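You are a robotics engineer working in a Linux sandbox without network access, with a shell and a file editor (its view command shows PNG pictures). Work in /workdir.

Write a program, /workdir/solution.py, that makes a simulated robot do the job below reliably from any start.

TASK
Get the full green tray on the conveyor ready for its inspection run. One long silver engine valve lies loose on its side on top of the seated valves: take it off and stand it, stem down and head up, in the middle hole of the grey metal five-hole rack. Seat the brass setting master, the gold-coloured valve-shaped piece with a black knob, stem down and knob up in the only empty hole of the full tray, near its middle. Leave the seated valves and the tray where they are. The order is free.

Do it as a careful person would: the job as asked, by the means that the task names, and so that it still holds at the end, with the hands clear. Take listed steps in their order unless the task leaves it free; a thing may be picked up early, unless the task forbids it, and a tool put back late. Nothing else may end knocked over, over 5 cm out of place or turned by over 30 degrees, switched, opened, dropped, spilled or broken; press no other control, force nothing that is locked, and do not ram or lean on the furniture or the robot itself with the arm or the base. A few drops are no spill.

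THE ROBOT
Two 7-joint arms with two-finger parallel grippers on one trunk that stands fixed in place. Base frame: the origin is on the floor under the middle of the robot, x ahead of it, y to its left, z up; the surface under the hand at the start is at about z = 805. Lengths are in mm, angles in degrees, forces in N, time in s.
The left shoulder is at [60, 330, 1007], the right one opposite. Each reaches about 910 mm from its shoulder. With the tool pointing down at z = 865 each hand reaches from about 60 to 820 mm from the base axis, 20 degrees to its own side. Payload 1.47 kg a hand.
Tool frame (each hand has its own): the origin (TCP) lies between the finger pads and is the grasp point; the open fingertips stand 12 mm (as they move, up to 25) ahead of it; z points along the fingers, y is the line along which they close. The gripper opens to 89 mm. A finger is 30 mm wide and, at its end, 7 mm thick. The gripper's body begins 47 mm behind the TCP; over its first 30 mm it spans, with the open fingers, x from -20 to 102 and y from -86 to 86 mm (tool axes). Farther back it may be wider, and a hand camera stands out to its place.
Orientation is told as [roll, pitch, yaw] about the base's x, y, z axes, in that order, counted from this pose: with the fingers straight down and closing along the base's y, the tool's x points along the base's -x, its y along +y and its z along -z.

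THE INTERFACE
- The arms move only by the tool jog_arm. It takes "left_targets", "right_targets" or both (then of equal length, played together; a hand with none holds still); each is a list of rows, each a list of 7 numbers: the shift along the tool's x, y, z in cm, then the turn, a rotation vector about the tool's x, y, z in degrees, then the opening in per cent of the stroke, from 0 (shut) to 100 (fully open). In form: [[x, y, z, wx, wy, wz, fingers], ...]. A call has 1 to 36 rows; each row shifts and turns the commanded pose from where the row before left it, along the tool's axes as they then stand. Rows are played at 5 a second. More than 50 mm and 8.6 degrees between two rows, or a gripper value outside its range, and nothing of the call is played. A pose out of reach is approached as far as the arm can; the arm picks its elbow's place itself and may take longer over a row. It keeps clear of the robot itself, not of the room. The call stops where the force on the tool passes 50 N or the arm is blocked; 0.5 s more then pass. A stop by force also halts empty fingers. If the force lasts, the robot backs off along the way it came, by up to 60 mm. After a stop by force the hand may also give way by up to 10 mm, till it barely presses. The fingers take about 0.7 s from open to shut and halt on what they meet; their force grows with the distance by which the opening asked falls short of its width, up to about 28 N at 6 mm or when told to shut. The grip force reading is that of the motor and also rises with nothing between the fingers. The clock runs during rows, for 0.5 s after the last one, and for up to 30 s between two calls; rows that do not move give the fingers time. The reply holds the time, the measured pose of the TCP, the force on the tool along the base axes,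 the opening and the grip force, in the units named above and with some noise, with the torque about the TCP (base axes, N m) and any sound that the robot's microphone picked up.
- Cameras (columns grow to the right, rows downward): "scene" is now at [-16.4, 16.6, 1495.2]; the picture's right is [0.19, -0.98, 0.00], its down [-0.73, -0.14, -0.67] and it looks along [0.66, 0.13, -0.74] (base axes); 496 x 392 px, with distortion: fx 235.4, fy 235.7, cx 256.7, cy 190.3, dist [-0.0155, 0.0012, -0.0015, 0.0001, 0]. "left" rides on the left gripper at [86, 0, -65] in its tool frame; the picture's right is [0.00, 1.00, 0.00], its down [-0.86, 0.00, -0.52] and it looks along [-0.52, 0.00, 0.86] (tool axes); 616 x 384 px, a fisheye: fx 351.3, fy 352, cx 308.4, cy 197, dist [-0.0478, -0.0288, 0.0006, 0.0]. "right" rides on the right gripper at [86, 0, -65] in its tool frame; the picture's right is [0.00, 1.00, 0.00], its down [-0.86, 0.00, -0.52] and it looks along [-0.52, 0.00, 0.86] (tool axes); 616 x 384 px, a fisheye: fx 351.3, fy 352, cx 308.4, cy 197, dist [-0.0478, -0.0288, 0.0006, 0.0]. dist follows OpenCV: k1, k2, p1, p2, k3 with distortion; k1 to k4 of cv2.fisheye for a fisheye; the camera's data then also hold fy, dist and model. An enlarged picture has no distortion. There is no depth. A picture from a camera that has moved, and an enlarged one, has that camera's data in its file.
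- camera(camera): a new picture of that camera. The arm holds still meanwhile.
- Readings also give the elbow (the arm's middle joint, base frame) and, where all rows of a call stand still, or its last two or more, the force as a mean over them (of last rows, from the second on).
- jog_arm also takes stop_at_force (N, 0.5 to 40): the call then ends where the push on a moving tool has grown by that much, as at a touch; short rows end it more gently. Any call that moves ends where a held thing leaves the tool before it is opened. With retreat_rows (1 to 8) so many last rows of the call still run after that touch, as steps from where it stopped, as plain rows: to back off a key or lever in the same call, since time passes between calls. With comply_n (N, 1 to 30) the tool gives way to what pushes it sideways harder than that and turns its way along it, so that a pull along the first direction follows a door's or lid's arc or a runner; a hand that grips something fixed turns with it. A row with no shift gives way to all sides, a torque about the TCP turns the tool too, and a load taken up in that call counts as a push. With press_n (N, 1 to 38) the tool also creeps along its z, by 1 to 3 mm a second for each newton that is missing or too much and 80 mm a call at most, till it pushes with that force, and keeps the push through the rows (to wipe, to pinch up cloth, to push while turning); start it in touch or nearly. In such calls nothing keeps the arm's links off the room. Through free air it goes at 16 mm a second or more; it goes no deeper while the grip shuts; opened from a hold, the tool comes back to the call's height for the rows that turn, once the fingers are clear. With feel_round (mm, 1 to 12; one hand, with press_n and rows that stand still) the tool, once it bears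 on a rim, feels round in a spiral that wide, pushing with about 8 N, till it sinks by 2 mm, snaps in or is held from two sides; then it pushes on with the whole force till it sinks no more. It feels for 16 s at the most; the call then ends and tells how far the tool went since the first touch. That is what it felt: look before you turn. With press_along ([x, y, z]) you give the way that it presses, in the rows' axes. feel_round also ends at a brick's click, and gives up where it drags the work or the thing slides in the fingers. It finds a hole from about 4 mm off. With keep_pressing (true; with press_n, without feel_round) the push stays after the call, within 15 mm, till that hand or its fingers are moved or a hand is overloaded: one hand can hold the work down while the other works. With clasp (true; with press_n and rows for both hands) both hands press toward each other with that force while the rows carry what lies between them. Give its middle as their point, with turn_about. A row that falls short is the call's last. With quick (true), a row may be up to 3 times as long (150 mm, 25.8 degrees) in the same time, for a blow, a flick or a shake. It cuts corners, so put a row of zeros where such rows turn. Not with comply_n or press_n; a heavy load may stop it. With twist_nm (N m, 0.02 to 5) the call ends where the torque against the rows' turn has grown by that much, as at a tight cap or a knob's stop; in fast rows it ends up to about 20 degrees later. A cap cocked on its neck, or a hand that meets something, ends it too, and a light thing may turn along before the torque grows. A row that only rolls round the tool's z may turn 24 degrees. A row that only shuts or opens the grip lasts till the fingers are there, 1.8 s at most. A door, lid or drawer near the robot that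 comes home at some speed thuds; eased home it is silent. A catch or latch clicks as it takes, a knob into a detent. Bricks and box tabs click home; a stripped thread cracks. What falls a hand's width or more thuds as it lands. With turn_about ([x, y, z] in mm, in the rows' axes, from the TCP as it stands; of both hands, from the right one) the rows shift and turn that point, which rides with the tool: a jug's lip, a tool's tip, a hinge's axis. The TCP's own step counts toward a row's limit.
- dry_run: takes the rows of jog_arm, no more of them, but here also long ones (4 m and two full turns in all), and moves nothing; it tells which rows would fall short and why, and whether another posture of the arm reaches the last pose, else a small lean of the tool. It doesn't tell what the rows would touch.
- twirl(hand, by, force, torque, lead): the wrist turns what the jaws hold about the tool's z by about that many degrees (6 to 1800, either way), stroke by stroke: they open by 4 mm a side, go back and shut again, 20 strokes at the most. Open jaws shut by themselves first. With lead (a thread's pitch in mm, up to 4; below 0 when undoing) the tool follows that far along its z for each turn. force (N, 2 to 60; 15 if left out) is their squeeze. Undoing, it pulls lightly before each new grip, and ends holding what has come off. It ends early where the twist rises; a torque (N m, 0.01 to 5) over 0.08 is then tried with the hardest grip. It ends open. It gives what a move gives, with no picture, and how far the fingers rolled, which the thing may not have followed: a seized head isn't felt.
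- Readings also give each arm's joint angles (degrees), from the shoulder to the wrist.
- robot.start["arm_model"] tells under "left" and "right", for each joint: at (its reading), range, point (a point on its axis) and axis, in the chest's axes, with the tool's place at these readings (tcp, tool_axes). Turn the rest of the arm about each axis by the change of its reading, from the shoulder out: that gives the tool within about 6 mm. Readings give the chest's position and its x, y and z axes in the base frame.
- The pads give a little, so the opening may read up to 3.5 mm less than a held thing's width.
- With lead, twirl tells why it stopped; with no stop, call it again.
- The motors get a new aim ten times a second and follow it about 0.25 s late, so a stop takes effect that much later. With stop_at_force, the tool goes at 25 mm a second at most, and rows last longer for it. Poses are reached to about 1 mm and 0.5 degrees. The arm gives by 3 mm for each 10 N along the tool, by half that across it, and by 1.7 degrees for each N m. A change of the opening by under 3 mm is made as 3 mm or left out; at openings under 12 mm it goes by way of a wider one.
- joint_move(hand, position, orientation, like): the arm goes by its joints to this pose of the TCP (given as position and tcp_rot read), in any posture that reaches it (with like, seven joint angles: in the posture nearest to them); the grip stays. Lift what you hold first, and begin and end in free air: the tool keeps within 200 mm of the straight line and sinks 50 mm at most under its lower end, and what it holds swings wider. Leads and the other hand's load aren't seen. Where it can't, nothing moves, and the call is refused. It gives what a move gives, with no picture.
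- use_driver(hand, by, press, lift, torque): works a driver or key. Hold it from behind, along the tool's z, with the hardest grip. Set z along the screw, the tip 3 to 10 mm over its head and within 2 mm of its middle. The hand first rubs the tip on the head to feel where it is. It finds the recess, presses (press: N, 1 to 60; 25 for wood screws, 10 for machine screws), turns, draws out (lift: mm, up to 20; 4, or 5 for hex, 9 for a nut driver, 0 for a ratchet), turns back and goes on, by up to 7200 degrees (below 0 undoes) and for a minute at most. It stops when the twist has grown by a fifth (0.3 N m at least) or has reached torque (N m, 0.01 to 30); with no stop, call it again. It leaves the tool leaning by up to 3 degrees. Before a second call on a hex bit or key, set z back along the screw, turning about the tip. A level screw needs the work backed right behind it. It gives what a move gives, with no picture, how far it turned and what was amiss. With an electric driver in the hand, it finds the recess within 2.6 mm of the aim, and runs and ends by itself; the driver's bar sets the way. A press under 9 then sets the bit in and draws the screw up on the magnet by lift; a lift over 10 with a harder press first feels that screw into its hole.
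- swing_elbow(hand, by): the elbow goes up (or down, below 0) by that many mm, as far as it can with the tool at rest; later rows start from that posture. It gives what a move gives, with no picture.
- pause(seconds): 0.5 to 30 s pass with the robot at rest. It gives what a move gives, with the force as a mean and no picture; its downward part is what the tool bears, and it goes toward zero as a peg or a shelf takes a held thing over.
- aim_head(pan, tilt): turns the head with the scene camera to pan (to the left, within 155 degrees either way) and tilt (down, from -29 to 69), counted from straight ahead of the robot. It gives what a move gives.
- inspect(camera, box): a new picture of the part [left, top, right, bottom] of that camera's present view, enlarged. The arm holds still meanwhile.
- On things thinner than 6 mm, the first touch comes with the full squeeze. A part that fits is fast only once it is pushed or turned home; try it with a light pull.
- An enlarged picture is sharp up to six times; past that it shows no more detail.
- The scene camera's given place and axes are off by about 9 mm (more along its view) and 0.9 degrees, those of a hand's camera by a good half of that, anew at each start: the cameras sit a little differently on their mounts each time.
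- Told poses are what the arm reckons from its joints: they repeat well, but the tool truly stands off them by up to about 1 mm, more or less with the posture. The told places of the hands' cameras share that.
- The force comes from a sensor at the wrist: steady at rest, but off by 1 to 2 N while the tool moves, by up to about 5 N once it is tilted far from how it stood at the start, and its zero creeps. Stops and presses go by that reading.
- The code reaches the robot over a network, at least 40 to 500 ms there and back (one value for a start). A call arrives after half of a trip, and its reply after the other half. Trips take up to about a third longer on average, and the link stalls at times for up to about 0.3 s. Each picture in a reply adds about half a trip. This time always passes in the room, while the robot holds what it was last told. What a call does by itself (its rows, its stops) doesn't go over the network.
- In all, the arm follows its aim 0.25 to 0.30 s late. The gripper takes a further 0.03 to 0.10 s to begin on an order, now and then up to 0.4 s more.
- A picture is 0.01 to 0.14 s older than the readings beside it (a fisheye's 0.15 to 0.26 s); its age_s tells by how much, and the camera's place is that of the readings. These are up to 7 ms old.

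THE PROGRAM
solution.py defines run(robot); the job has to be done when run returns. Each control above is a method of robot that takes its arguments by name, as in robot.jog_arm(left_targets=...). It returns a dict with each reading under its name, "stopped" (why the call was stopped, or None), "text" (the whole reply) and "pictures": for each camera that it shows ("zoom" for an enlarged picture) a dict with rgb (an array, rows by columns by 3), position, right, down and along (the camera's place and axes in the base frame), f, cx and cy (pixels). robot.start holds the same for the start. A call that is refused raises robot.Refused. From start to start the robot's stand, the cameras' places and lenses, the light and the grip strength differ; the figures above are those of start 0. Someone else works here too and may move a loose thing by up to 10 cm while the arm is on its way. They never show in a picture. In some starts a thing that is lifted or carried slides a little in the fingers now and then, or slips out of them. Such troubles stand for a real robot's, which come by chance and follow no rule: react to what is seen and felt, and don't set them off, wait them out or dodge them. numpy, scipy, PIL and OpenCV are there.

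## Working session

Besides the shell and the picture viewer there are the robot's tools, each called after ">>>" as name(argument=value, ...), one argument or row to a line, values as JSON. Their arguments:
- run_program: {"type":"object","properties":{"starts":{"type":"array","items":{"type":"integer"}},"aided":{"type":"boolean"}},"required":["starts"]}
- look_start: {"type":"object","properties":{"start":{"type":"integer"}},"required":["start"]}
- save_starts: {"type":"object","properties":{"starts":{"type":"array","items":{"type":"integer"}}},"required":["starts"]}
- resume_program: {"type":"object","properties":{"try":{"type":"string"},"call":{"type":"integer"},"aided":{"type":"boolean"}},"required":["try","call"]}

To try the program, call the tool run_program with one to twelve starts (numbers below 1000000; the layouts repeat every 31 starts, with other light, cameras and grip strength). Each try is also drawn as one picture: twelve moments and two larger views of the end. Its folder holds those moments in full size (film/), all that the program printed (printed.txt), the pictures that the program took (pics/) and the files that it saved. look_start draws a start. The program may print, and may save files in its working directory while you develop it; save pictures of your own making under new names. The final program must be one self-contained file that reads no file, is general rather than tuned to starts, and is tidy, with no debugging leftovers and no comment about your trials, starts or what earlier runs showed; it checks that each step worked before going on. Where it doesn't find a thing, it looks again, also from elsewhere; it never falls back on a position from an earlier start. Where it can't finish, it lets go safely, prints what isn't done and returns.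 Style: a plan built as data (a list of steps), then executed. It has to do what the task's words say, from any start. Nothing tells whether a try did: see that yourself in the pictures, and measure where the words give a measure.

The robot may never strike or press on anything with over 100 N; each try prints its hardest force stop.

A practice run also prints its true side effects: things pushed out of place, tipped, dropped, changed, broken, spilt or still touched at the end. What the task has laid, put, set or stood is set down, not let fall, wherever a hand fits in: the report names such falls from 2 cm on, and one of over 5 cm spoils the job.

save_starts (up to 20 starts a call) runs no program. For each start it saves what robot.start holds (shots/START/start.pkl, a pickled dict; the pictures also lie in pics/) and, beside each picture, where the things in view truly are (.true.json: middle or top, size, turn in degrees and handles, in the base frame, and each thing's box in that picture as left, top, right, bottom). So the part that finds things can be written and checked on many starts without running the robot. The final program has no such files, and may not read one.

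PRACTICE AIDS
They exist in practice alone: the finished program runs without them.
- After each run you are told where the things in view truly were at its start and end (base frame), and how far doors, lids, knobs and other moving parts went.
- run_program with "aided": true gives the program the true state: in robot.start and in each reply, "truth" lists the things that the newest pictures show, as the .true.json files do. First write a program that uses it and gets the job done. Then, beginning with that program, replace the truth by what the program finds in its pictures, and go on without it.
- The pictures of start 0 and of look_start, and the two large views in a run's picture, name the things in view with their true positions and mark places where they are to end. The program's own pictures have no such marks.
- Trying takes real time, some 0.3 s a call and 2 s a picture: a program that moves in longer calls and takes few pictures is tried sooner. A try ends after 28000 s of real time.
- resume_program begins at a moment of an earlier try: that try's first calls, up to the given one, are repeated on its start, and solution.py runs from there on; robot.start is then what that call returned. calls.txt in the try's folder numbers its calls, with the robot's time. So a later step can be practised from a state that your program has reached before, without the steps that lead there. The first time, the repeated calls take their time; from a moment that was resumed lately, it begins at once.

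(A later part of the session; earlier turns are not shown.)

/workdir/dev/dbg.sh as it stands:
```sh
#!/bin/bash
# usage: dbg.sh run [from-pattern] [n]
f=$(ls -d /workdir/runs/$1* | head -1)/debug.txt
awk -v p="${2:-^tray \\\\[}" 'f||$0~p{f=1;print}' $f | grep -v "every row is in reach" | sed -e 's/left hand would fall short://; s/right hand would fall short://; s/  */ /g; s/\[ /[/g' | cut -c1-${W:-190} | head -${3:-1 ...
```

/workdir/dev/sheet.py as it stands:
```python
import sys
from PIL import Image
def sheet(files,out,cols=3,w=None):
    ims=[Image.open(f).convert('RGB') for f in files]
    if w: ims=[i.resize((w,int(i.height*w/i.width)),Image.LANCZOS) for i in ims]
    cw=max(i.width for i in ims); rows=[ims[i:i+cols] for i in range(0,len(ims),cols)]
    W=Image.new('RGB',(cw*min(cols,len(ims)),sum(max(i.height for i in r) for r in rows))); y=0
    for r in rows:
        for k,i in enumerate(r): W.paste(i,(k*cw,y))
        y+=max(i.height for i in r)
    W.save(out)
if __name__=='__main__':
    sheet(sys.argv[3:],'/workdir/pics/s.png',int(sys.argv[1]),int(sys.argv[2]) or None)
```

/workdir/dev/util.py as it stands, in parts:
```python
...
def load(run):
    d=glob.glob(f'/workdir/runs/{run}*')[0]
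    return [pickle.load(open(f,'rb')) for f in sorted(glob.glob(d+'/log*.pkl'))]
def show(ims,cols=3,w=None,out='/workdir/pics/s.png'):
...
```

>>> run_program(
  starts=[1,2,3,4,5,6],
  aided=true,
)

```text
start 1: the program ran to its end; ended at 42 s after 31 calls; force stops 0; side effects: none; picture: runs/010_start1/film.png
truly, at the start (base frame, mm): long engine valve middle [770.0, -5.0, 938.0], turned 180.0 degrees; third rack hole top [315.0, -325.0, 813.0], turned 0.0 degrees; brass setting master middle [360.0, 170.0, 814.0], turned 0.0 degrees; outfeed out button middle [578.0, 110.0, 865.0], slid to -0.0 (shut 0.0, open 4.0); outfeed in button middle [578.0, 155.0, 865.0], slid to -0.0 (shut 0.0, open 4.0); belt stop button middle [578.0, 65.0, 865.0], slid to -0.0 (shut 0.0, open 4.0); tray clamp switch middle [578.0, 15.0, 872.0], turned to 0.0 degrees (shut 0.0, open 90.0); infeed out button middle [578.0, 200.0, 865.0], slid to -0.0 (shut 0.0, open 4.0); gauge power button middle [455.0, -227.0, 857.0], slid to -0.0 (shut 0.0, open 4.0); infeed in button middle [578.0, 245.0, 865.0], slid to -0.0 (shut 0.0, open 4.0); conveyor emergency stop middle [572.0, -100.0, 893.0], slid to 0.0 (shut 0.0, open 8.0); power switch middle [578.0, -40.0, 872.0], turned to 90.0 degrees (shut 0.0, open 90.0); gauge set button middle [455.0, -273.0, 857.0], slid to -0.0 (shut 0.0, open 4.0); engine valve middle [679.0, 135.0, 882.0], turned 0.0 degrees; engine valve middle [679.0, 88.0, 882.0], turned 0.0 degrees; engine valve middle [679.0, 182.0, 882.0], turned 0.0 degrees
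truly, at the end (base frame, mm): long engine valve middle [770.0, -5.0, 938.0], turned 180.0 degrees; third rack hole top [315.0, -325.0, 813.0], turned 0.0 degrees; brass setting master middle [360.0, 170.0, 814.0], turned 0.0 degrees; engine valve middle [725.0, 41.0, 882.0], turned 0.0 degrees; engine valve middle [702.0, 65.0, 882.0], turned 0.0 degrees; engine valve middle [702.0, 18.0, 882.0], turned 0.0 degrees; engine valve middle [679.0, 41.0, 882.0], turned 0.0 degrees; engine valve middle [749.0, 65.0, 882.0], turned 0.0 degrees; engine valve middle [725.0, 88.0, 882.0], turned 0.0 degrees; engine valve middle [749.0, 18.0, 882.0], turned 0.0 degrees; engine valve middle [679.0, 88.0, 882.0], turned 0.0 degrees; engine valve middle [725.0, -6.0, 882.0], turned 0.0 degrees; engine valve middle [679.0, -6.0, 882.0], turned 0.0 degrees; engine valve middle [772.0, 41.0, 882.0], turned 0.0 degrees; engine valve middle [702.0, 112.0, 882.0], turned 0.0 degrees; engine valve middle [772.0, 88.0, 882.0], turned 0.0 degrees
truly, parts that move: outfeed out button slides from 0 (shut) to 4 (open) mm: -0 at the start, -0 to -0 on the way, -0 at the end; outfeed in button slides from 0 (shut) to 4 (open) mm: -0 at the start, -0 to -0 on the way, -0 at the end; belt stop button slides from 0 (shut) to 4 (open) mm: -0 at the start, -0 to -0 on the way, -0 at the end; tray clamp switch turns from 0 (shut) to 90 (open) degrees: 0 at the start, 0 to 0 on the way, 0 at the end; infeed out button slides from 0 (shut) to 4 (open) mm: -0 at the start, -0 to -0 on the way, -0 at the end; gauge power button slides from 0 (shut) to 4 (open) mm: -0 at the start, -0 to -0 on the way, -0 at the end; infeed in button slides from 0 (shut) to 4 (open) mm: -0 at the start, -0 to -0 on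 the way, -0 at the end; conveyor emergency stop slides from 0 (shut) to 8 (open) mm: 0 at the start, 0 to 0 on the way, 0 at the end
calibrate the right camera: the right arm did not get there: it fell short
calibrate the right camera: the right arm cannot get out of the way
Not done: calibrate the right camera

start 2: the program ran to its end; ended at 450 s after 226 calls; force stops 0; side effects: none; picture: runs/010_start2/film.png
truly, at the start (base frame, mm): long engine valve middle [720.0, -5.0, 938.0], turned 180.0 degrees; third rack hole top [265.0, -325.0, 813.0], turned 0.0 degrees; brass setting master middle [310.0, 170.0, 814.0], turned 0.0 degrees; gauge power button middle [405.0, -227.0, 857.0], slid to -0.0 (shut 0.0, open 4.0); gauge set button middle [405.0, -273.0, 857.0], slid to -0.0 (shut 0.0, open 4.0); leak tester flap middle [523.0, -410.0, 1016.0], turned to 100.0 degrees (shut 0.0, open 100.0); outfeed in button middle [528.0, 155.0, 865.0], slid to -0.0 (shut 0.0, open 4.0); outfeed out button middle [528.0, 110.0, 865.0], slid to -0.0 (shut 0.0, open 4.0); infeed out button middle [528.0, 200.0, 865.0], slid to -0.0 (shut 0.0, open 4.0); conveyor emergency stop middle [522.0, -100.0, 893.0], slid to 0.0 (shut 0.0, open 8.0); belt stop button middle [528.0, 65.0, 865.0], slid to -0.0 (shut 0.0, open 4.0); infeed in button middle [528.0, 245.0, 865.0], slid to -0.0 (shut 0.0, open 4.0); tray clamp switch middle [528.0, 15.0, 872.0], turned to 0.0 degrees (shut 0.0, open 90.0); engine valve middle [629.0, 135.0, 882.0], turned 0.0 degrees; engine valve middle [629.0, 182.0, 882.0], turned 0.0 degrees; engine valve middle [629.0, 88.0, 882.0], turned 0.0 degrees
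truly, at the end (base frame, mm): long engine valve middle [262.0, -323.0, 868.0], turned 97.0 degrees; third rack hole top [263.0, -324.0, 813.0], turned 0.0 degrees; brass setting master middle [436.0, 177.0, 814.0], turned -166.0 degrees; outfeed out button middle [528.0, 110.0, 865.0], slid to -0.0 (shut 0.0, open 4.0); belt stop button middle [528.0, 65.0, 865.0], slid to -0.0 (shut 0.0, open 4.0); outfeed in button middle [528.0, 155.0, 865.0], slid to -0.0 (shut 0.0, open 4.0); leak tester flap middle [523.0, -410.0, 1016.0], turned to 100.0 degrees (shut 0.0, open 100.0); tray clamp switch middle [528.0, 15.0, 872.0], turned to 0.0 degrees (shut 0.0, open 90.0); infeed out button middle [528.0, 200.0, 865.0], slid to -0.0 (shut 0.0, open 4.0); power switch middle [528.0, -40.0, 872.0], turned to 90.0 degrees (shut 0.0, open 90.0); infeed in button middle [528.0, 245.0, 865.0], slid to -0.0 (shut 0.0, open 4.0); engine valve middle [629.0, 88.0, 882.0], turned 0.0 degrees; engine valve middle [629.0, 135.0, 882.0], turned 0.0 degrees; engine valve middle [629.0, 41.0, 882.0], turned 0.0 degrees; engine valve middle [629.0, 182.0, 882.0], turned 0.0 degrees; engine valve middle [652.0, 112.0, 882.0], turned 0.0 degrees
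truly, parts that move: gauge power button slides from 0 (shut) to 4 (open) mm: -0 at the start, -0 to -0 on the way, -0 at the end; gauge set button slides from 0 (shut) to 4 (open) mm: -0 at the start, -0 to -0 on the way, -0 at the end; leak tester flap turns from 0 (shut) to 100 (open) degrees: 100 at the start, 100 to 100 on the way, 100 at the end; outfeed in button slides from 0 (shut) to 4 (open) mm: -0 at the start, -0 to -0 on the way, -0 at the end; outfeed out button slides from 0 (shut) to 4 (open) mm: -0 at the start, -0 to -0 on the way, -0 at the end; infeed out button slides from 0 (shut) to 4 (open) mm: -0 at the start, -0 to -0 on the way, -0 at the end; conveyor emergency stop slides from 0 (shut) to 8 (open) mm: 0 at the start, 0 to 0 on the way, 0 at the end; belt stop button slides from 0 (shut) to 4 (open) mm: -0 at the start, -0 to -0 on the way, -0 at the end
seat the brass master in the tray's empty hole: the fingers shut to 27.2 mm, not on the brass master
seat the brass master in the tray's empty hole: the fingers shut to 27.2 mm, not on the brass master
seat the brass master in the tray's empty hole: the brass master slipped out of the fingers
Not done: seat the brass master in the tray's empty hole

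start 3: the program ran to its end; ended at 39 s after 32 calls; force stops 0; side effects: none; picture: runs/010_start3/film.png
truly, at the start (base frame, mm): long engine valve middle [770.0, 45.0, 938.0], turned 180.0 degrees; third rack hole top [315.0, -275.0, 813.0], turned 0.0 degrees; brass setting master middle [360.0, 220.0, 814.0], turned 0.0 degrees; gauge power button middle [455.0, -177.0, 857.0], slid to -0.0 (shut 0.0, open 4.0); gauge set button middle [455.0, -223.0, 857.0], slid to -0.0 (shut 0.0, open 4.0); outfeed out button middle [578.0, 160.0, 865.0], slid to -0.0 (shut 0.0, open 4.0); belt stop button middle [578.0, 115.0, 865.0], slid to -0.0 (shut 0.0, open 4.0); leak tester flap middle [573.0, -360.0, 1016.0], turned to 100.0 degrees (shut 0.0, open 100.0); outfeed in button middle [578.0, 205.0, 865.0], slid to -0.0 (shut 0.0, open 4.0); tray clamp switch middle [578.0, 65.0, 872.0], turned to 0.0 degrees (shut 0.0, open 90.0); valve sample rack middle [315.0, -275.0, 826.0], turned 0.0 degrees; infeed out button middle [578.0, 250.0, 865.0], slid to -0.0 (shut 0.0, open 4.0); power switch middle [578.0, 10.0, 872.0], turned to 90.0 degrees (shut 0.0, open 90.0); conveyor emergency stop middle [572.0, -50.0, 893.0], slid to 0.0 (shut 0.0, open 8.0); infeed in button middle [578.0, 295.0, 865.0], slid to -0.0 (shut 0.0, open 4.0); leak test button middle [445.0, -390.0, 851.0], slid to -0.0 (shut 0.0, open 4.0)
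truly, at the end (base frame, mm): long engine valve middle [770.0, 45.0, 938.0], turned 180.0 degrees; third rack hole top [315.0, -275.0, 813.0], turned 0.0 degrees; brass setting master middle [360.0, 220.0, 814.0], turned 0.0 degrees; engine valve middle [725.0, 91.0, 882.0], turned 0.0 degrees; engine valve middle [702.0, 68.0, 882.0], turned 0.0 degrees; engine valve middle [749.0, 68.0, 882.0], turned 0.0 degrees; engine valve middle [702.0, 115.0, 882.0], turned 0.0 degrees; engine valve middle [749.0, 115.0, 882.0], turned 0.0 degrees; engine valve middle [725.0, 44.0, 882.0], turned 0.0 degrees; engine valve middle [679.0, 91.0, 882.0], turned 0.0 degrees; engine valve middle [772.0, 91.0, 882.0], turned 0.0 degrees; engine valve middle [725.0, 138.0, 882.0], turned 0.0 degrees; engine valve middle [679.0, 44.0, 882.0], turned 0.0 degrees; engine valve middle [772.0, 44.0, 882.0], turned 0.0 degrees; engine valve middle [702.0, 21.0, 882.0], turned 0.0 degrees; engine valve middle [749.0, 21.0, 882.0], turned 0.0 degrees
truly, parts that move: gauge power button slides from 0 (shut) to 4 (open) mm: -0 at the start, -0 to -0 on the way, -0 at the end; gauge set button slides from 0 (shut) to 4 (open) mm: -0 at the start, -0 to -0 on the way, -0 at the end; outfeed out button slides from 0 (shut) to 4 (open) mm: -0 at the start, -0 to -0 on the way, -0 at the end; belt stop button slides from 0 (shut) to 4 (open) mm: -0 at the start, -0 to -0 on the way, -0 at the end; leak tester flap turns from 0 (shut) to 100 (open) degrees: 100 at the start, 100 to 100 on the way, 100 at the end; outfeed in button slides from 0 (shut) to 4 (open) mm: -0 at the start, -0 to -0 on the way, -0 at the end; tray clamp switch turns from 0 (shut) to 90 (open) degrees: 0 at the start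, 0 to 0 on the way, 0 at the end; infeed out button slides from 0 (shut) to 4 (open) mm: -0 at the start, -0 to -0 on the way, -0 at the end
calibrate the right camera: too few views show the seated valves
calibrate the right camera: too few views show the seated valves
Not done: calibrate the right camera

start 4: the program ran to its end; ended at 165 s after 114 calls; force stops 0; side effects: sample long is still touched; picture: runs/010_start4/film.png
truly, at the start (base frame, mm): long engine valve middle [770.0, -5.0, 938.0], turned 180.0 degrees; third rack hole top [315.0, -325.0, 813.0], turned 0.0 degrees; brass setting master middle [360.0, 170.0, 814.0], turned 0.0 degrees; outfeed in button middle [578.0, 155.0, 865.0], slid to -0.0 (shut 0.0, open 4.0); infeed out button middle [578.0, 200.0, 865.0], slid to -0.0 (shut 0.0, open 4.0); outfeed out button middle [578.0, 110.0, 865.0], slid to -0.0 (shut 0.0, open 4.0); infeed in button middle [578.0, 245.0, 865.0], slid to -0.0 (shut 0.0, open 4.0); belt stop button middle [578.0, 65.0, 865.0], slid to -0.0 (shut 0.0, open 4.0); tray clamp switch middle [578.0, 15.0, 872.0], turned to 0.0 degrees (shut 0.0, open 90.0); gauge power button middle [455.0, -227.0, 857.0], slid to -0.0 (shut 0.0, open 4.0); gauge set button middle [455.0, -273.0, 857.0], slid to -0.0 (shut 0.0, open 4.0); conveyor emergency stop middle [572.0, -100.0, 893.0], slid to 0.0 (shut 0.0, open 8.0); power switch middle [578.0, -40.0, 872.0], turned to 90.0 degrees (shut 0.0, open 90.0); leak tester flap middle [573.0, -410.0, 1016.0], turned to 100.0 degrees (shut 0.0, open 100.0); engine valve middle [679.0, 135.0, 882.0], turned 0.0 degrees; engine valve middle [679.0, 182.0, 882.0], turned 0.0 degrees
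truly, at the end (base frame, mm): long engine valve middle [314.0, -323.0, 1016.0], turned 128.0 degrees; third rack hole top [315.0, -325.0, 813.0], turned 0.0 degrees; brass setting master middle [360.0, 170.0, 814.0], turned 0.0 degrees; valve sample rack middle [315.0, -325.0, 826.0], turned 0.0 degrees; gauge set button middle [455.0, -273.0, 857.0], slid to -0.0 (shut 0.0, open 4.0); gauge power button middle [455.0, -227.0, 857.0], slid to -0.0 (shut 0.0, open 4.0); leak test button middle [445.0, -440.0, 851.0], slid to -0.0 (shut 0.0, open 4.0); leak tester flap middle [573.0, -410.0, 1016.0], turned to 100.0 degrees (shut 0.0, open 100.0); magnetic lifter middle [413.0, -504.0, 814.0], turned 80.0 degrees; reject bin middle [330.0, -600.0, 835.0], turned 2.0 degrees; conveyor emergency stop middle [572.0, -100.0, 893.0], slid to 0.0 (shut 0.0, open 8.0); air lever middle [550.0, -590.0, 871.0], turned to 90.0 degrees (shut 0.0, open 90.0); power switch middle [578.0, -40.0, 872.0], turned to 90.0 degrees (shut 0.0, open 90.0); tray clamp switch middle [578.0, 15.0, 872.0], turned to 0.0 degrees (shut 0.0, open 90.0)
truly, parts that move: outfeed in button slides from 0 (shut) to 4 (open) mm: -0 at the start, -0 to -0 on the way, -0 at the end; infeed out button slides from 0 (shut) to 4 (open) mm: -0 at the start, -0 to -0 on the way, -0 at the end; outfeed out button slides from 0 (shut) to 4 (open) mm: -0 at the start, -0 to -0 on the way, -0 at the end; infeed in button slides from 0 (shut) to 4 (open) mm: -0 at the start, -0 to -0 on the way, -0 at the end; belt stop button slides from 0 (shut) to 4 (open) mm: -0 at the start, -0 to -0 on the way, -0 at the end; tray clamp switch turns from 0 (shut) to 90 (open) degrees: 0 at the start, 0 to 0 on the way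, 0 at the end; gauge power button slides from 0 (shut) to 4 (open) mm: -0 at the start, -0 to -0 on the way, -0 at the end; gauge set button slides from 0 (shut) to 4 (open) mm: -0 at the start, -0 to -0 on the way, -0 at the end
stand the loose valve in the rack's middle hole: the left arm did not get there: it fell short
stand the loose valve in the rack's middle hole: the left arm did not get there: stopped in row 2 (left hand): the arm was blocked; the commanded pose is now the measured one
stand the loose valve in the rack's middle hole: the left arm did not get there: stopped in row 6 (left hand): the arm was blocked; the commanded pose is now the measured one
Not done: stand the loose valve in the rack's middle hole

start 5: the program ran to its end; ended at 353 s after 220 calls; force stops 0; side effects: none; picture: runs/010_start5/film.png
truly, at the start (base frame, mm): long engine valve middle [720.0, -5.0, 938.0], turned 180.0 degrees; third rack hole top [265.0, -325.0, 813.0], turned 0.0 degrees; brass setting master middle [310.0, 170.0, 814.0], turned 0.0 degrees; gauge power button middle [405.0, -227.0, 857.0], slid to -0.0 (shut 0.0, open 4.0); gauge set button middle [405.0, -273.0, 857.0], slid to -0.0 (shut 0.0, open 4.0); conveyor emergency stop middle [522.0, -100.0, 893.0], slid to 0.0 (shut 0.0, open 8.0); leak tester flap middle [523.0, -410.0, 1016.0], turned to 100.0 degrees (shut 0.0, open 100.0); power switch middle [528.0, -40.0, 872.0], turned to 90.0 degrees (shut 0.0, open 90.0); valve sample rack middle [265.0, -325.0, 826.0], turned 0.0 degrees; outfeed out button middle [528.0, 110.0, 865.0], slid to -0.0 (shut 0.0, open 4.0); belt stop button middle [528.0, 65.0, 865.0], slid to -0.0 (shut 0.0, open 4.0); outfeed in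 button middle [528.0, 155.0, 865.0], slid to -0.0 (shut 0.0, open 4.0); tray clamp switch middle [528.0, 15.0, 872.0], turned to 0.0 degrees (shut 0.0, open 90.0); infeed out button middle [528.0, 200.0, 865.0], slid to -0.0 (shut 0.0, open 4.0); engine valve middle [629.0, 88.0, 882.0], turned 0.0 degrees; engine valve middle [629.0, 135.0, 882.0], turned 0.0 degrees
truly, at the end (base frame, mm): long engine valve middle [269.0, -326.0, 868.0], turned 107.0 degrees; third rack hole top [265.0, -325.0, 813.0], turned 0.0 degrees; brass setting master middle [770.0, 89.0, 891.0], turned 46.0 degrees; leak tester flap middle [523.0, -410.0, 1016.0], turned to 100.0 degrees (shut 0.0, open 100.0); leak test button middle [395.0, -440.0, 851.0], slid to -0.0 (shut 0.0, open 4.0); gauge set button middle [405.0, -273.0, 857.0], slid to -0.0 (shut 0.0, open 4.0); gauge power button middle [405.0, -227.0, 857.0], slid to -0.0 (shut 0.0, open 4.0); valve sample rack middle [265.0, -325.0, 826.0], turned 0.0 degrees; first clamp rod middle [546.0, 437.0, 874.0], slid to -0.0 (shut 0.0, open 32.0); magnetic lifter middle [363.0, -504.0, 814.0], turned 80.0 degrees; infeed in button middle [528.0, 245.0, 865.0], slid to -0.0 (shut 0.0, open 4.0); air lever middle [500.0, -590.0, 871.0], turned to 90.0 degrees (shut 0.0, open 90.0); reject bin middle [280.0, -600.0, 835.0], turned 2.0 degrees; engine valve middle [629.0, 323.0, 882.0], turned 0.0 degrees; infeed out button middle [528.0, 200.0, 865.0], slid to -0.0 (shut 0.0, open 4.0); engine valve middle [652.0, 347.0, 882.0], turned 0.0 degrees
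truly, parts that move: gauge power button slides from 0 (shut) to 4 (open) mm: -0 at the start, -0 to -0 on the way, -0 at the end; gauge set button slides from 0 (shut) to 4 (open) mm: -0 at the start, -0 to -0 on the way, -0 at the end; conveyor emergency stop slides from 0 (shut) to 8 (open) mm: 0 at the start, 0 to 0 on the way, 0 at the end; leak tester flap turns from 0 (shut) to 100 (open) degrees: 100 at the start, 100 to 100 on the way, 100 at the end; power switch turns from 0 (shut) to 90 (open) degrees: 90 at the start, 90 to 90 on the way, 90 at the end; outfeed out button slides from 0 (shut) to 4 (open) mm: -0 at the start, -0 to -0 on the way, -0 at the end; belt stop button slides from 0 (shut) to 4 (open) mm: -0 at the start, -0 to -0 on the way, -0 at the end; outfeed in button slides from 0 (shut) to 4 (open) mm: -0 at the start, -0 to -0 on the way, -0 at the end
Done.

start 6: the program ran to its end; ended at 334 s after 211 calls; force stops 0; side effects: none; picture: runs/010_start6/film.png
truly, at the start (base frame, mm): long engine valve middle [770.0, 45.0, 938.0], turned 180.0 degrees; third rack hole top [315.0, -275.0, 813.0], turned 0.0 degrees; brass setting master middle [360.0, 220.0, 814.0], turned 0.0 degrees; gauge power button middle [455.0, -177.0, 857.0], slid to -0.0 (shut 0.0, open 4.0); gauge set button middle [455.0, -223.0, 857.0], slid to -0.0 (shut 0.0, open 4.0); conveyor emergency stop middle [572.0, -50.0, 893.0], slid to 0.0 (shut 0.0, open 8.0); leak tester flap middle [573.0, -360.0, 1016.0], turned to 100.0 degrees (shut 0.0, open 100.0); belt stop button middle [578.0, 115.0, 865.0], slid to -0.0 (shut 0.0, open 4.0); tray clamp switch middle [578.0, 65.0, 872.0], turned to 0.0 degrees (shut 0.0, open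 90.0); outfeed out button middle [578.0, 160.0, 865.0], slid to -0.0 (shut 0.0, open 4.0); power switch middle [578.0, 10.0, 872.0], turned to 90.0 degrees (shut 0.0, open 90.0); outfeed in button middle [578.0, 205.0, 865.0], slid to -0.0 (shut 0.0, open 4.0); valve sample rack middle [315.0, -275.0, 826.0], turned 0.0 degrees; infeed out button middle [578.0, 250.0, 865.0], slid to -0.0 (shut 0.0, open 4.0); infeed in button middle [578.0, 295.0, 865.0], slid to -0.0 (shut 0.0, open 4.0); engine valve middle [679.0, 138.0, 882.0], turned 0.0 degrees
truly, at the end (base frame, mm): long engine valve middle [314.0, -278.0, 868.0], turned 104.0 degrees; third rack hole top [315.0, -275.0, 813.0], turned 0.0 degrees; brass setting master middle [819.0, 139.0, 891.0], turned 56.0 degrees; leak tester flap middle [573.0, -360.0, 1016.0], turned to 100.0 degrees (shut 0.0, open 100.0); leak test button middle [445.0, -390.0, 851.0], slid to -0.0 (shut 0.0, open 4.0); valve sample rack middle [315.0, -275.0, 826.0], turned 0.0 degrees; magnetic lifter middle [413.0, -454.0, 814.0], turned 80.0 degrees; gauge set button middle [455.0, -223.0, 857.0], slid to -0.0 (shut 0.0, open 4.0); reject bin middle [330.0, -550.0, 835.0], turned 2.0 degrees; gauge power button middle [455.0, -177.0, 857.0], slid to -0.0 (shut 0.0, open 4.0); first clamp rod middle [596.0, 487.0, 874.0], slid to -0.0 (shut 0.0, open 32.0); air lever middle [550.0, -540.0, 871.0], turned to 90.0 degrees (shut 0.0, open 90.0); infeed in button middle [578.0, 295.0, 865.0], slid to -0.0 (shut 0.0, open 4.0); infeed out button middle [578.0, 250.0, 865.0], slid to -0.0 (shut 0.0, open 4.0); rework bin middle [330.0, -670.0, 835.0], turned -3.0 degrees; outfeed in button middle [578.0, 205.0, 865.0], slid to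 -0.0 (shut 0.0, open 4.0)
truly, parts that move: gauge power button slides from 0 (shut) to 4 (open) mm: -0 at the start, -0 to -0 on the way, -0 at the end; gauge set button slides from 0 (shut) to 4 (open) mm: -0 at the start, -0 to -0 on the way, -0 at the end; conveyor emergency stop slides from 0 (shut) to 8 (open) mm: 0 at the start, 0 to 0 on the way, 0 at the end; leak tester flap turns from 0 (shut) to 100 (open) degrees: 100 at the start, 100 to 100 on the way, 100 at the end; belt stop button slides from 0 (shut) to 4 (open) mm: -0 at the start, -0 to -0 on the way, -0 at the end; tray clamp switch turns from 0 (shut) to 90 (open) degrees: 0 at the start, 0 to 0 on the way, 0 at the end; outfeed out button slides from 0 (shut) to 4 (open) mm: -0 at the start, -0 to -0 on the way, -0 at the end; power switch turns from 0 (shut) to 90 (open) degrees: 90 at the start, 90 to 90 on the way, 90 at the end
Done.
```

```bash
cd /workdir/dev; echo ==1; W=230 ./dbg.sh 010_start1 "^tray middle" 14; echo ==3;  W=230 ./dbg.sh 010_start3 "^tray middle" 14; echo ==4; W=200 ./dbg.sh 010_start4 "^found" 40
```

```text
==1
tray middle [852.51 163.46 929. ]
play 17.4 right [612.5 -31.5 1109. ] off [-0.9 -0.7 -0.2] 0.76 [32 48 -15 23 11 109 -159] el [280 -209 1166] F [-0.5, 0.1, 0.8] open 88.8 
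pic 2 right right calibrate [('l', 770, -5, 938, 180, 84), ('b', 360, 170, 814, 0, 83)]
play 19.6 right [652.5 -31.5 1109. ] off [-41.7 -0.7 -1.8] 71.07 [32 48 -14 23 11 109 -159] el [280 -209 1167] F [0.1, 0.2, 0.0] open 88.8 it fell short 
TROUBLE calibrate the right camera the right arm did not get there: it fell short
play 21.1 left [330. 420. 1130.] off [-0.6 -0.3 -0.7] 0.2 [9 -38 -17 122 -10 95 -55] el [-78 368 1268] F [0.0, -0.4, 0.1] open 88.8 
play 22.1 left [330. 420. 1160.] off [-0.2 -0.3 -0.4] 0.22 [10 -36 -17 115 -10 100 -56] el [-68 367 1273] F [0.2, 0.0, -0.1] open 88.8 
dry right [613. -32. 1109.] row 2 (row 2: the arm is stretched; short by 3.0 mm and 0.0 degrees; no clear posture reaches the last pose from here; it does with the tool turned by [11.0, -10.0, 0.0] d
play 25.9 right [652.5 -31.5 1109. ] off [0.2 -0.7 -0.2] 0.35 [23 33 -11 56 35 85 -107] el [250 -260 1225] F [0.1, 0.6, -0.2] open 88.8 
pic 3 right right calibrate [('l', 770, -5, 938, 180, 84), ('b', 360, 170, 814, 0, 83)]
play 30.8 right [732.5 48.5 1109. ] off [-0. -0.9 0.2] 0.21 [51 34 -32 72 29 35 -16] el [206 -191 1226] F [0.4, -0.5, 0.2] open 88.8 
pic 4 right right calibrate [('l', 770, -5, 938, 180, 84), ('b', 360, 170, 814, 0, 83)]
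play 36.0 right [712.5 48.5 1109. ] off [-1.5 -2.1 -1.7] 0.04 [37 56 -38 21 35 82 74] el [292 -196 1136] F [0.1, -0.2, 0.3] open 88.8 
pic 5 right right calibrate [('l', 770, -5, 938, 180, 84), ('b', 360, 170, 814, 0, 83)]
==3
tray middle [845.49 199.64 929. ]
dry right [605. 5. 1109.] row 9, 10 (row 9: the arm is stretched; short by 17.0 mm and 5.0 degrees; no clear posture reaches the last pose from here; it does with the tool turned by [11.0, -10.0, 0
play 16.4 right [645.5 4.6 1109. ] off [-1. 0.3 -1.4] 0.32 [31 36 -21 53 41 86 -105] el [250 -237 1217] F [0.3, 0.5, -0.3] open 88.8 
pic 2 right right calibrate [('l', 770, 45, 938, 180, 84), ('b', 360, 220, 814, 0, 83)]
play 21.6 right [725.5 84.6 1109. ] off [-0.8 0.5 -0.3] 0.14 [59 40 -42 67 37 38 -16] el [203 -163 1207] F [0.2, 0.7, -0.3] open 88.8 
pic 3 right right calibrate [('l', 770, 45, 938, 180, 84), ('b', 360, 220, 814, 0, 83)]
dry right [705. 85. 1109.] row 6, 7 (row 6: the arm is stretched; short by 2.0 mm and 14.0 degrees; no clear posture reaches the last pose from here; it does with the tool turned by [9.0, -12.0, 1.0
dry right [625. -25. 1109.] row 9, 10, 11 (row 9: the arm is stretched; short by 10.0 mm and 11.0 degrees; no clear posture reaches the last pose from here; it does with the tool turned by [9.0, -12.
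TROUBLE calibrate the right camera too few views show the seated valves
play 25.1 left [330. 420. 1130.] off [0.2 0.5 -0.5] 0.25 [17 -40 -22 121 -14 96 -52] el [-78 393 1263] F [0.3, 0.0, 0.0] open 88.8 
play 26.2 left [330. 420. 1160.] off [-0.2 0.5 -0.6] 0.22 [18 -38 -21 115 -13 100 -52] el [-68 390 1269] F [0.2, 0.0, -0.1] open 88.8 
dry right [605. 5. 1109.] row 10, 11, 12 (row 10: the arm is stretched; short by 3.0 mm and 6.0 degrees; no clear posture reaches the last pose from here; it does with the tool turned by [11.0, -10
play 30.0 right [645.5 4.6 1109. ] off [-0.7 0.8 -1.3] 0.11 [31 35 -20 53 40 85 -105] el [248 -238 1218] F [-0.2, 0.2, 0.0] open 88.8 
pic 4 right right calibrate [('l', 770, 45, 938, 180, 84), ('b', 360, 220, 814, 0, 83)]
==4
found long valve [824.39 -6.25 943.5 ] [714.93 -6.05 932.54] 0.7
dry left [796. -6. 961.] row 4, 5, 6, 7, 8 (row 4: the arm is stretched; short by 20.0 mm and 14.0 degrees; no clear posture reaches the last pose from here)
play 109.2 left [285.1 225.2 1030.5] off [0. 0.4 -0.2] 0.3 [19 -88 4 171 8 61 -7] el [-217 419 1070] F [1.1, -0.2, 0.3] open 88.8 
pic 17 left left clear_spot [('l', 770, -5, 938, 180, 84), ('b', 360, 170, 814, 0, 83), ('v', 315, -325, 826, 0, 0)]
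spots 44 [6.71 16.64 28.58 35.5 35.51]
play 112.5 left [298.6 73.8 1030.5] off [-0.6 -0.3 0.1] 0.38 [35 -55 12 162 18 37 -13] el [-117 443 1218] F [0.3, 0.3, 0.6] open 88.8 
pic 18 left left clear_spot [('l', 770, -5, 938, 180, 84), ('b', 360, 170, 814, 0, 83), ('v', 315, -325, 826, 0, 0)]
spots 27 [1.4 1.41 4.2 4.22 4.22]
dry left [787. -6. 958.] row 9, 10, 11, 12 (row 9: the arm is stretched; short by 50.0 mm and 6.0 degrees; no clear posture reaches the last pose from here)
dry left [787. -6. 958.] row 9, 10, 11, 12 (row 9: the arm is stretched; short by 51.0 mm and 14.0 degrees; no clear posture reaches the last pose from here)
dry left [781. -6. 960.] row 9, 10, 11, 12 (row 9: the arm is stretched; short by 4.0 mm and 0.0 degrees; no clear posture reaches the last pose from here; it does with the tool turned by [0.0, -30
dry left [781. -6. 960.] row 9, 10, 11, 12 (row 9: the arm is stretched; short by 4.0 mm and 1.0 degrees; no clear posture reaches the last pose from here; it does with the tool turned by [0.0, -30
dry left [792. -6. 960.] row 8, 9, 10, 11, 12 (row 8: the arm is stretched; short by 35.0 mm and 5.0 degrees; no clear posture reaches the last pose from here)
dry left [792. -6. 960.] row 9, 10, 11, 12, 13 (row 9: the arm is stretched; short by 47.0 mm and 13.0 degrees; no clear posture reaches the last pose from here)
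play 119.2 left [774.3 -6.2 1040.9] off [-1.5 -1.4 -1.3] 0.4 [27 58 10 27 -24 70 33] el [303 197 1116] F [0.5, -0.1, 0.1] open 88.8 
pic 19 zoom left pick [('l', 770, -5, 938, 180, 84), ('b', 360, 170, 814, 0, 83)]
hover (-30, 1, np.float64(0.0), False) [824.58 -6.21 943.25] [715.11 -6.03 932.49] 0.69
play 125.0 left [774.3 -6.2 1040.9] off [-1.1 -1. -0.9] 0.33 [27 58 9 27 -24 70 33] el [303 198 1116] F [0.1, 0.3, 0.4] open 35.7 
play 128.8 left [774.4 -6.1 968.9] off [-0.7 -1.9 -1.6] 0.34 [24 52 9 51 -26 53 39] el [295 215 1148] F [0.3, -0.2, 0.5] open 35.7 
play 130.6 left [774.4 -6.1 960.9] off [-0.6 -1.5 -1.4] 0.34 [24 52 9 52 -26 52 39] el [295 215 1148] F [0.7, 0.1, 0.7] open 35.7 
play 132.4 left [774.4 -6.1 960.9] off [-0.7 -1.6 -1.3] 0.34 [24 52 9 52 -26 52 40] el [295 215 1149] F [0.7, 0.1, 0.8] open 5.7 
held [36.02 -1.71 39.48] [-0.91 0. -0.41]
play 133.3 left [774.4 -6.1 985.9] off [-0.8 -1.3 -5.1] 0.62 [25 52 9 48 -25 56 38] el [295 213 1147] F [0.4, -0.2, -1.5] open 5.7 it fell short 
TROUBLE stand the loose valve in the rack's middle hole the left arm did not get there: it fell short
play 136.0 right [380.5 -326. 1083.7] off [1.1 -0.8 0.3] 0.17 [73 -58 -41 128 -38 96 39] el [26 -559 1194] F [-0.3, 0.4, -0.5] open 5.7 
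pic 20 right right find_rack [('l', 770, -7, 963, -117, 84), ('b', 360, 170, 814, 0, 83)]
pic 21 zoom right find_rack [('l', 770, -7, 963, -117, 84), ('b', 360, 170, 814, 0, 83)]
rack [315.21 -324.63 848. ] 90.0 0.72 [314.74 -324.83 847.99] 0.91 [0.83 0.82 0.87 0.89 0.9 ]
play 143.5 right [330. -380. 1130.] off [0.5 -0.1 -0.1] 0.1 [82 -68 -36 118 -39 120 -5] el [53 -589 1154] F [0.2, 0.1, -0.1] open 5.7 
play 151.5 left [307. -305. 1024.6] off [0.3 0.1 3.6] 0.71 [47 60 31 100 -16 -87 -22] el [231 110 1113] F [-0.2, 0.3, -0.4] open 5.7 
play 152.5 left [307. -305. 934.] off [-0.7 0.4 97. ] 1.52 [47 60 31 99 -16 -87 -22] el [230 110 1112] F [-0.1, -0.3, 1.2] open 5.7 stopped in row 2 (left hand): the arm was blocked; the commanded pos
TROUBLE stand the loose valve in the rack's middle hole the left arm did not get there: stopped in row 2 (left hand): the arm was blocked; the commanded pose is now the measured one
play 155.0 right [380.6 -325.7 1083.7] off [0.6 -0.3 0.2] 0.22 [72 -58 -41 128 -38 96 39] el [23 -557 1195] F [0.0, -0.2, 0.2] open 5.7 
pic 22 right right find_rack [('l', 314, -323, 1021, 128, 6), ('b', 360, 170, 814, 0, 83), ('v', 315, -325, 826, 0, 0)]
pic 23 zoom right find_rack [('l', 314, -323, 1021, 128, 6), ('b', 360, 170, 814, 0, 83), ('v', 315, -325, 826, 0, 0)]
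rack [315.24 -324.33 848. ] 90.0 0.63 [314.61 -325.06 847.98] 0.86 [0.82 0.81 0.85 0.79 0.72]
play 162.7 right [330. -380. 1130.] off [0.3 -0.2 0. ] 0.36 [81 -68 -36 118 -39 119 -6] el [50 -588 1156] F [0.1, 0.0, -0.2] open 5.7 
play 164.5 left [306.9 -305.2 934. ] off [0.5 0.2 92.5] 0.23 [46 60 31 100 -15 -86 -22] el [231 111 1114] F [0.3, -0.1, 0.7] open 5.7 stopped in row 6 (left hand): the arm was blocked; the commanded p
TROUBLE stand the loose valve in the rack's middle hole the left arm did not get there: stopped in row 6 (left hand): the arm was blocked; the commanded pose is now the measured one
```

```bash
cd /workdir/dev; ./dbg.sh 010_start2 "^found" 300 | grep -v "^play.*right" | grep -v "^dry" | sed -e 's/ off \[[^]]*\] [0-9.]* \[[^]]*\] el \[[^]]*\]//' | tail -n +36
```

```text
play 217.2 left [289.4 -13.2 913.9] F [-0.1, 0.2, 0.4] open 36.0 
play 221.2 left [289.6 -12.9 841.9] F [-0.3, 0.0, 0.0] open 36.0 
play 223.4 left [289.6 -12.9 833.9] F [-0.7, 0.1, 0.5] open 36.0 
play 225.6 left [289.6 -12.9 833.9] F [-0.2, 0.1, 1.3] open 5.6 
held [33.8 -0.69 -0.34] [-0.85 0.01 0.53]
play 226.8 left [289.6 -12.9 858.9] F [0.1, 0.0, -0.3] open 5.6 
play 232.4 left [260.4 -308.1 954.2] F [0.0, -0.4, -0.8] open 5.6 
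pic 24 zoom right watch [('l', 263, -323, 925, 97, 0), ('b', 310, 170, 814, 0, 83), ('v', 265, -325, 826, 0, 0)]
pic 25 zoom right watch [('l', 263, -323, 925, 97, 0), ('b', 310, 170, 814, 0, 83), ('v', 265, -325, 826, 0, 0)]
seat [264.07 -325.05 847.34] 0.89
in hand [261.98 -322.71 978.91] [262.32 -323.24 868.91] 0.53 was [262.58 -323.06 981.82] [262.59 -322.4 871.82]
play 248.9 left [259.4 -308.2 946.6] F [0.2, -0.3, -0.2] open 5.6 
play 253.3 left [259.4 -308.2 904.6] F [1.7, -1.0, -0.4] open 5.6 
play 256.6 left [259.4 -308.2 894.6] F [0.4, -1.0, 0.4] open 5.6 stopped in row 10 (left hand): the force on the tool chan
short -0.22
play 258.8 left [256.5 -305.2 896.4] F [-0.1, -0.5, -0.2] open 44.8 
play 261.0 left [239.6 -248.8 944.3] F [0.0, -0.3, -0.7] open 44.8 
play 268.0 left [330. 420. 1130.] F [-0.3, -0.1, 0.4] open 44.8 
pic 26 zoom right watch [('l', 262, -323, 868, 97, 1), ('b', 310, 170, 814, 0, 83), ('v', 263, -324, 826, 0, 0)]
pic 27 zoom right watch [('l', 262, -323, 868, 97, 1), ('b', 310, 170, 814, 0, 83), ('v', 263, -324, 826, 0, 0)]
stands long valve [260.24 -322.36 921.93] [264.13 -322.73 812. ] 0.56
play 287.7 left [672.3 163.3 1152.7] F [-0.5, -0.3, 0.2] open 44.8 
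pic 28 zoom left overview [('l', 262, -323, 868, 97, 1), ('b', 310, 170, 814, 0, 83)]
hole [768.43 87.88 927.22]
play 292.7 left [672.3 163.3 1152.7] F [-0.5, -0.2, -0.1] open 88.8 
play 297.5 left [237.5 229.5 1030.5] F [-0.2, -0.6, 0.1] open 88.8 
pic 29 zoom left overview [('l', 262, -323, 868, 97, 1), ('b', 310, 170, 814, 0, 83), ('v', 263, -324, 826, 0, 0)]
spot brass master [310.6 178. 809. ] 90.0 0.66
 fit [309.73 131.43 816.53] [309.29 231.15 809.16] 0.85
 fit [307.85 239.32 819.23] [310.49 139.96 808.2 ] 0.46
colour brass master 61.38 19.05 0.48
play 307.9 left [189. 155.8 1002.3] F [-0.2, 0.0, -0.3] open 88.8 
pic 30 zoom left find [('l', 262, -323, 868, 97, 1), ('b', 310, 170, 814, 0, 83), ('v', 263, -324, 826, 0, 0)]
play 314.2 left [359.1 211.7 999.9] F [0.0, -0.3, -0.3] open 88.8 
pic 31 zoom left find [('l', 262, -323, 868, 97, 1), ('b', 310, 170, 814, 0, 83)]
found brass master [309.34 133.49 819.51] [309.62 232.77 807.61] 0.59
play 322.7 left [309.3 109.2 914.3] F [-0.6, 0.4, 0.0] open 88.8 
pic 32 zoom left pick [('l', 262, -323, 868, 97, 1), ('b', 310, 170, 814, 0, 83)]
hover (25.0, 1, 0, True) [309.19 133.41 819.22] [309.25 232.73 807.53] 0.49
play 330.2 left [309.3 109.2 914.3] F [-0.7, 0.2, -0.3] open 35.6 
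play 334.2 left [309.2 109.2 842. ] F [-0.5, 0.3, 0.1] open 35.6 
play 336.4 left [309.2 109.2 834. ] F [-0.1, 0.4, 0.2] open 35.6 
play 338.4 left [309.2 109.2 834. ] F [-0.7, -0.1, 1.0] open 27.2 
TROUBLE seat the brass master in the tray's empty hole the fingers shut to 27.2 mm, not on the brass master
play 340.3 left [309.2 109.2 834. ] F [-0.1, -0.2, 0.7] open 27.2 
play 341.7 left [309.2 109.2 864. ] F [-0.5, 0.2, -0.1] open 27.2 
play 343.9 left [309.2 109.2 864. ] F [-0.5, 0.1, -0.1] open 88.8 
play 348.6 left [259.2 202.6 1030.5] F [-0.7, 0.1, -0.4] open 88.8 
pic 33 zoom left overview [('l', 262, -323, 868, 97, 1), ('b', 303, 171, 814, 1, 83), ('v', 263, -324, 826, 0, 0)]
spot brass master [304.56 181.32 809. ] 84.0 0.66
 fit [299.96 132.84 816.75] [308.01 232.19 808.76] 0.85
 fit [307.58 240.87 819.13] [301.51 141.75 807.39] 0.46
colour brass master 49.2 11.88 0.54
play 358.9 left [183.1 163.6 1003. ] F [-0.2, 0.1, -0.2] open 88.8 
pic 34 zoom left find [('l', 262, -323, 868, 97, 1), ('b', 303, 171, 814, 1, 83), ('v', 263, -324, 826, 0, 0)]
play 365.4 left [353.3 204.2 998.3] F [0.0, -0.2, -0.2] open 88.8 
pic 35 zoom left find [('l', 262, -323, 868, 97, 1), ('b', 303, 171, 814, 1, 83)]
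found brass master [299.51 133.07 819.69] [307.73 232.04 807.97] 0.52
play 373.5 left [297.5 108.9 914.5] F [-0.5, 0.3, 0.2] open 88.8 
pic 36 zoom left pick [('l', 262, -323, 868, 97, 1), ('b', 303, 171, 814, 1, 83), ('v', 263, -324, 826, 0, 0)]
hover (25.0, 1, 0, True) [299.26 134.42 819.24] [307.57 233.41 807.74] 0.49
play 380.4 left [297.5 108.9 914.5] F [-0.4, 0.5, 0.2] open 35.6 
play 384.4 left [297.2 110.2 842. ] F [-0.4, 0.0, 0.3] open 35.6 
play 386.6 left [297.2 110.2 834. ] F [-0.1, -0.4, 0.1] open 35.6 
play 388.6 left [297.2 110.2 834. ] F [-1.0, -0.3, 1.2] open 27.2 
TROUBLE seat the brass master in the tray's empty hole the fingers shut to 27.2 mm, not on the brass master
play 390.4 left [297.2 110.2 834. ] F [-0.9, -0.2, 0.3] open 27.2 
play 391.8 left [297.2 110.2 864. ] F [-0.2, 0.0, 0.0] open 26.8 
play 394.0 left [297.2 110.2 864. ] F [0.1, -0.1, 0.0] open 88.8 
play 399.9 left [253. 204.3 1030.5] F [-0.4, 0.0, -0.6] open 88.8 
pic 37 zoom left overview [('l', 262, -323, 868, 97, 1), ('b', 308, 172, 814, 1, 83), ('v', 263, -324, 826, 0, 0)]
spot brass master [309.1 181.59 809. ] 87.0 0.65
 fit [306.95 133.1 818.19] [309.79 232.44 807.06] 0.85
 fit [308.79 240.5 819.92] [308.39 141.38 806.68] 0.46
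colour brass master 50.06 12.04 0.54
play 411.0 left [187.8 159.6 1002.7] F [-1.3, -0.2, -0.7] open 88.8 
pic 38 zoom left find [('l', 262, -323, 868, 97, 1), ('b', 308, 172, 814, 1, 83), ('v', 263, -324, 826, 0, 0)]
play 417.4 left [357.7 209.6 999.2] F [0.0, -0.1, 0.0] open 88.8 
pic 39 zoom left find [('l', 262, -323, 868, 97, 1), ('b', 308, 172, 814, 1, 83)]
found brass master [306.83 133.91 819.53] [309.88 233.17 807.73] 0.62
play 425.8 left [306.1 109.7 914.3] F [-0.2, 0.0, 0.8] open 88.8 
pic 40 zoom left pick [('l', 262, -323, 868, 97, 1), ('b', 308, 172, 814, 1, 83)]
hover (25.0, 1, 0, True) [306.51 133.99 819.64] [309.45 233.24 807.78] 0.44
play 433.1 left [306.1 109.7 914.3] F [-0.4, -0.3, 0.3] open 36.0 
play 437.1 left [305.8 109.8 842.4] F [-0.4, 0.1, 0.2] open 36.0 
play 439.3 left [305.8 109.8 834.4] F [-0.4, 0.2, 0.1] open 36.0 
play 441.3 left [305.8 109.8 834.4] F [-0.4, 0.1, 0.2] open 11.6 
held [-15.15 0.41 23.67] [-0.85 -0. 0.53]
play 442.4 left [305.8 109.8 859.4] F [-0.3, 0.1, -0.3] open 11.6 
play 446.4 left [758.6 94.8 1077.6] F [-0.3, -0.5, -0.2] open 0.0 stopped in row 13 (left hand): the held thing lef
TROUBLE seat the brass master in the tray's empty hole the brass master slipped out of the fingers
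play 448.4 left [415.9 106. 1017.2] F [-0.3, -0.1, 0.1] open 20.0 
play 449.8 left [415.9 106. 1047.2] F [-0.6, 0.2, -0.1] open 20.0 
```

```bash
cd /workdir/dev; python3 - <<'E'
import pickle,numpy as np
s=pickle.load(open('/workdir/shots/0/start.pkl','rb'))
m=s['arm_model']
for h in ('left','right'):
    print(h, s[h+'_joint angles'])
    for k,v in m[h].items():
        if isinstance(v,list) and isinstance(v[0],dict):
            for j in v: print('  ',j)
        else: print(k,v)
print([k for k in s])
E
ls /workdir/runs/010_start4/film; python3 sheet.py 3 500 /workdir/runs/010_start4/film/1[01]* /workdir/runs/010_start2/film/11*
```

```text
left [46.0, -24.3, -12.1, 105.2, -5.0, 98.6, -145.6]
at [45.98, -24.28, -12.06, 105.2, -4.97, 98.59, -145.64]
range [[-175.0, 175.0], [-116.0, 118.0], [-175.0, 175.0], [-3.0, 181.0], [-175.0, 175.0], [-95.0, 178.0], [-175.0, 175.0]]
point [[60.0, 330.0, 0.0], [60.0, 330.0, 0.0], [-23.7, 416.6, 267.1], [16.7, 390.6, 288.2], [291.0, 212.2, 415.6], [291.0, 212.2, 415.6], [353.8, 169.5, 318.6]]
axis [[0.0, 0.0, -1.0], [0.719, 0.695, 0.0], [0.2857, -0.2956, -0.9116], [0.5708, 0.8166, -0.0859], [-0.8177, 0.556, -0.149], [0.5623, 0.8269, -0.0001], [0.0003, -0.0001, 1.0]]
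slides [False, False, False, False, False, False, False]
tcp [353.8, 169.5, 168.8]
tool_axes [[-1.0, -0.0025, 0.0003], [-0.0025, 1.0, 0.0001], [-0.0003, 0.0001, -1.0]]
right [68.3, -31.6, -27.5, 117.3, -14.0, 91.2, -136.0]
at [68.26, -31.56, -27.53, 117.34, -14.03, 91.23, -136.02]
range [[-175.0, 175.0], [-116.0, 118.0], [-175.0, 175.0], [-3.0, 181.0], [-175.0, 175.0], [-95.0, 178.0], [-175.0, 175.0]]
point [[60.0, -330.0, 0.0], [60.0, -330.0, 0.0], [3.2, -472.5, 249.7], [40.4, -444.6, 274.0], [298.6, -221.3, 356.4], [298.6, -221.3, 356.4], [353.2, -168.5, 259.3]]
axis [[0.0, 0.0, 1.0], [-0.9288, 0.3705, 0.0], [-0.1939, -0.4862, 0.8521], [-0.6778, 0.6943, 0.2419], [0.7191, 0.6946, 0.0209], [-0.6948, 0.7192, -0.0005], [0.0, -0.0007, -1.0]]
slides [False, False, False, False, False, False, False]
tcp [353.2, -168.6, 109.5]
tool_axes [[-1.0, -0.0006, 0.0], [-0.0006, 1.0, -0.0007], [0.0, -0.0007, -1.0]]
['stopped', 'text', 'time_s', 'left_position', 'left_tcp_rot', 'left_contact_force', 'left_ft_torque', 'left_opening', 'left_gripper_force', 'left_joint angles', 'left_elbow', 'right_position', 'right_tcp_rot', 'right_contact_force', 'right_ft_torque', 'right_opening', 'right_gripper_force', 'right_joint angles', 'right_elbow', 'chest position', 'chest axes', 'head pan, tilt', 'pictures', 'arm_model']
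00_0s.png
01_11s.png
02_22s.png
03_33s.png
04_51s.png
05_62s.png
06_78s.png
07_91s.png
08_109s.png
09_129s.png
10_152s.png
11_165s.png
```

View /workdir/runs/010_start4/film.png

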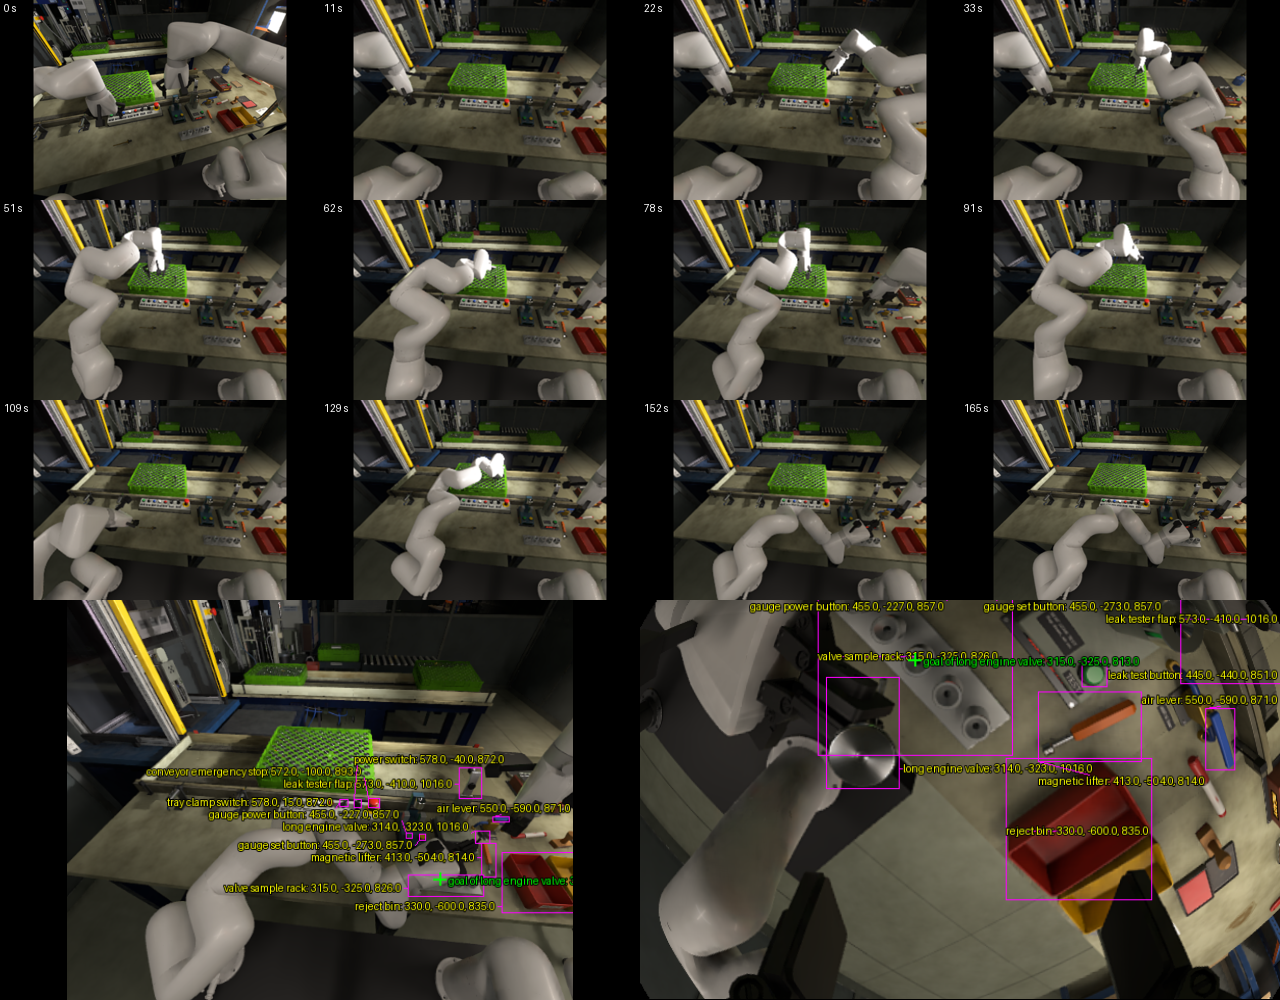

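```bash
cd /workdir/dev; python3 - <<'E'
from util import *
L=load('009')
show([L[i-1]['pic']['rgb']*1.5 for i in [2,7,11,12]],2,780)
E
```

```text
(no output)
```

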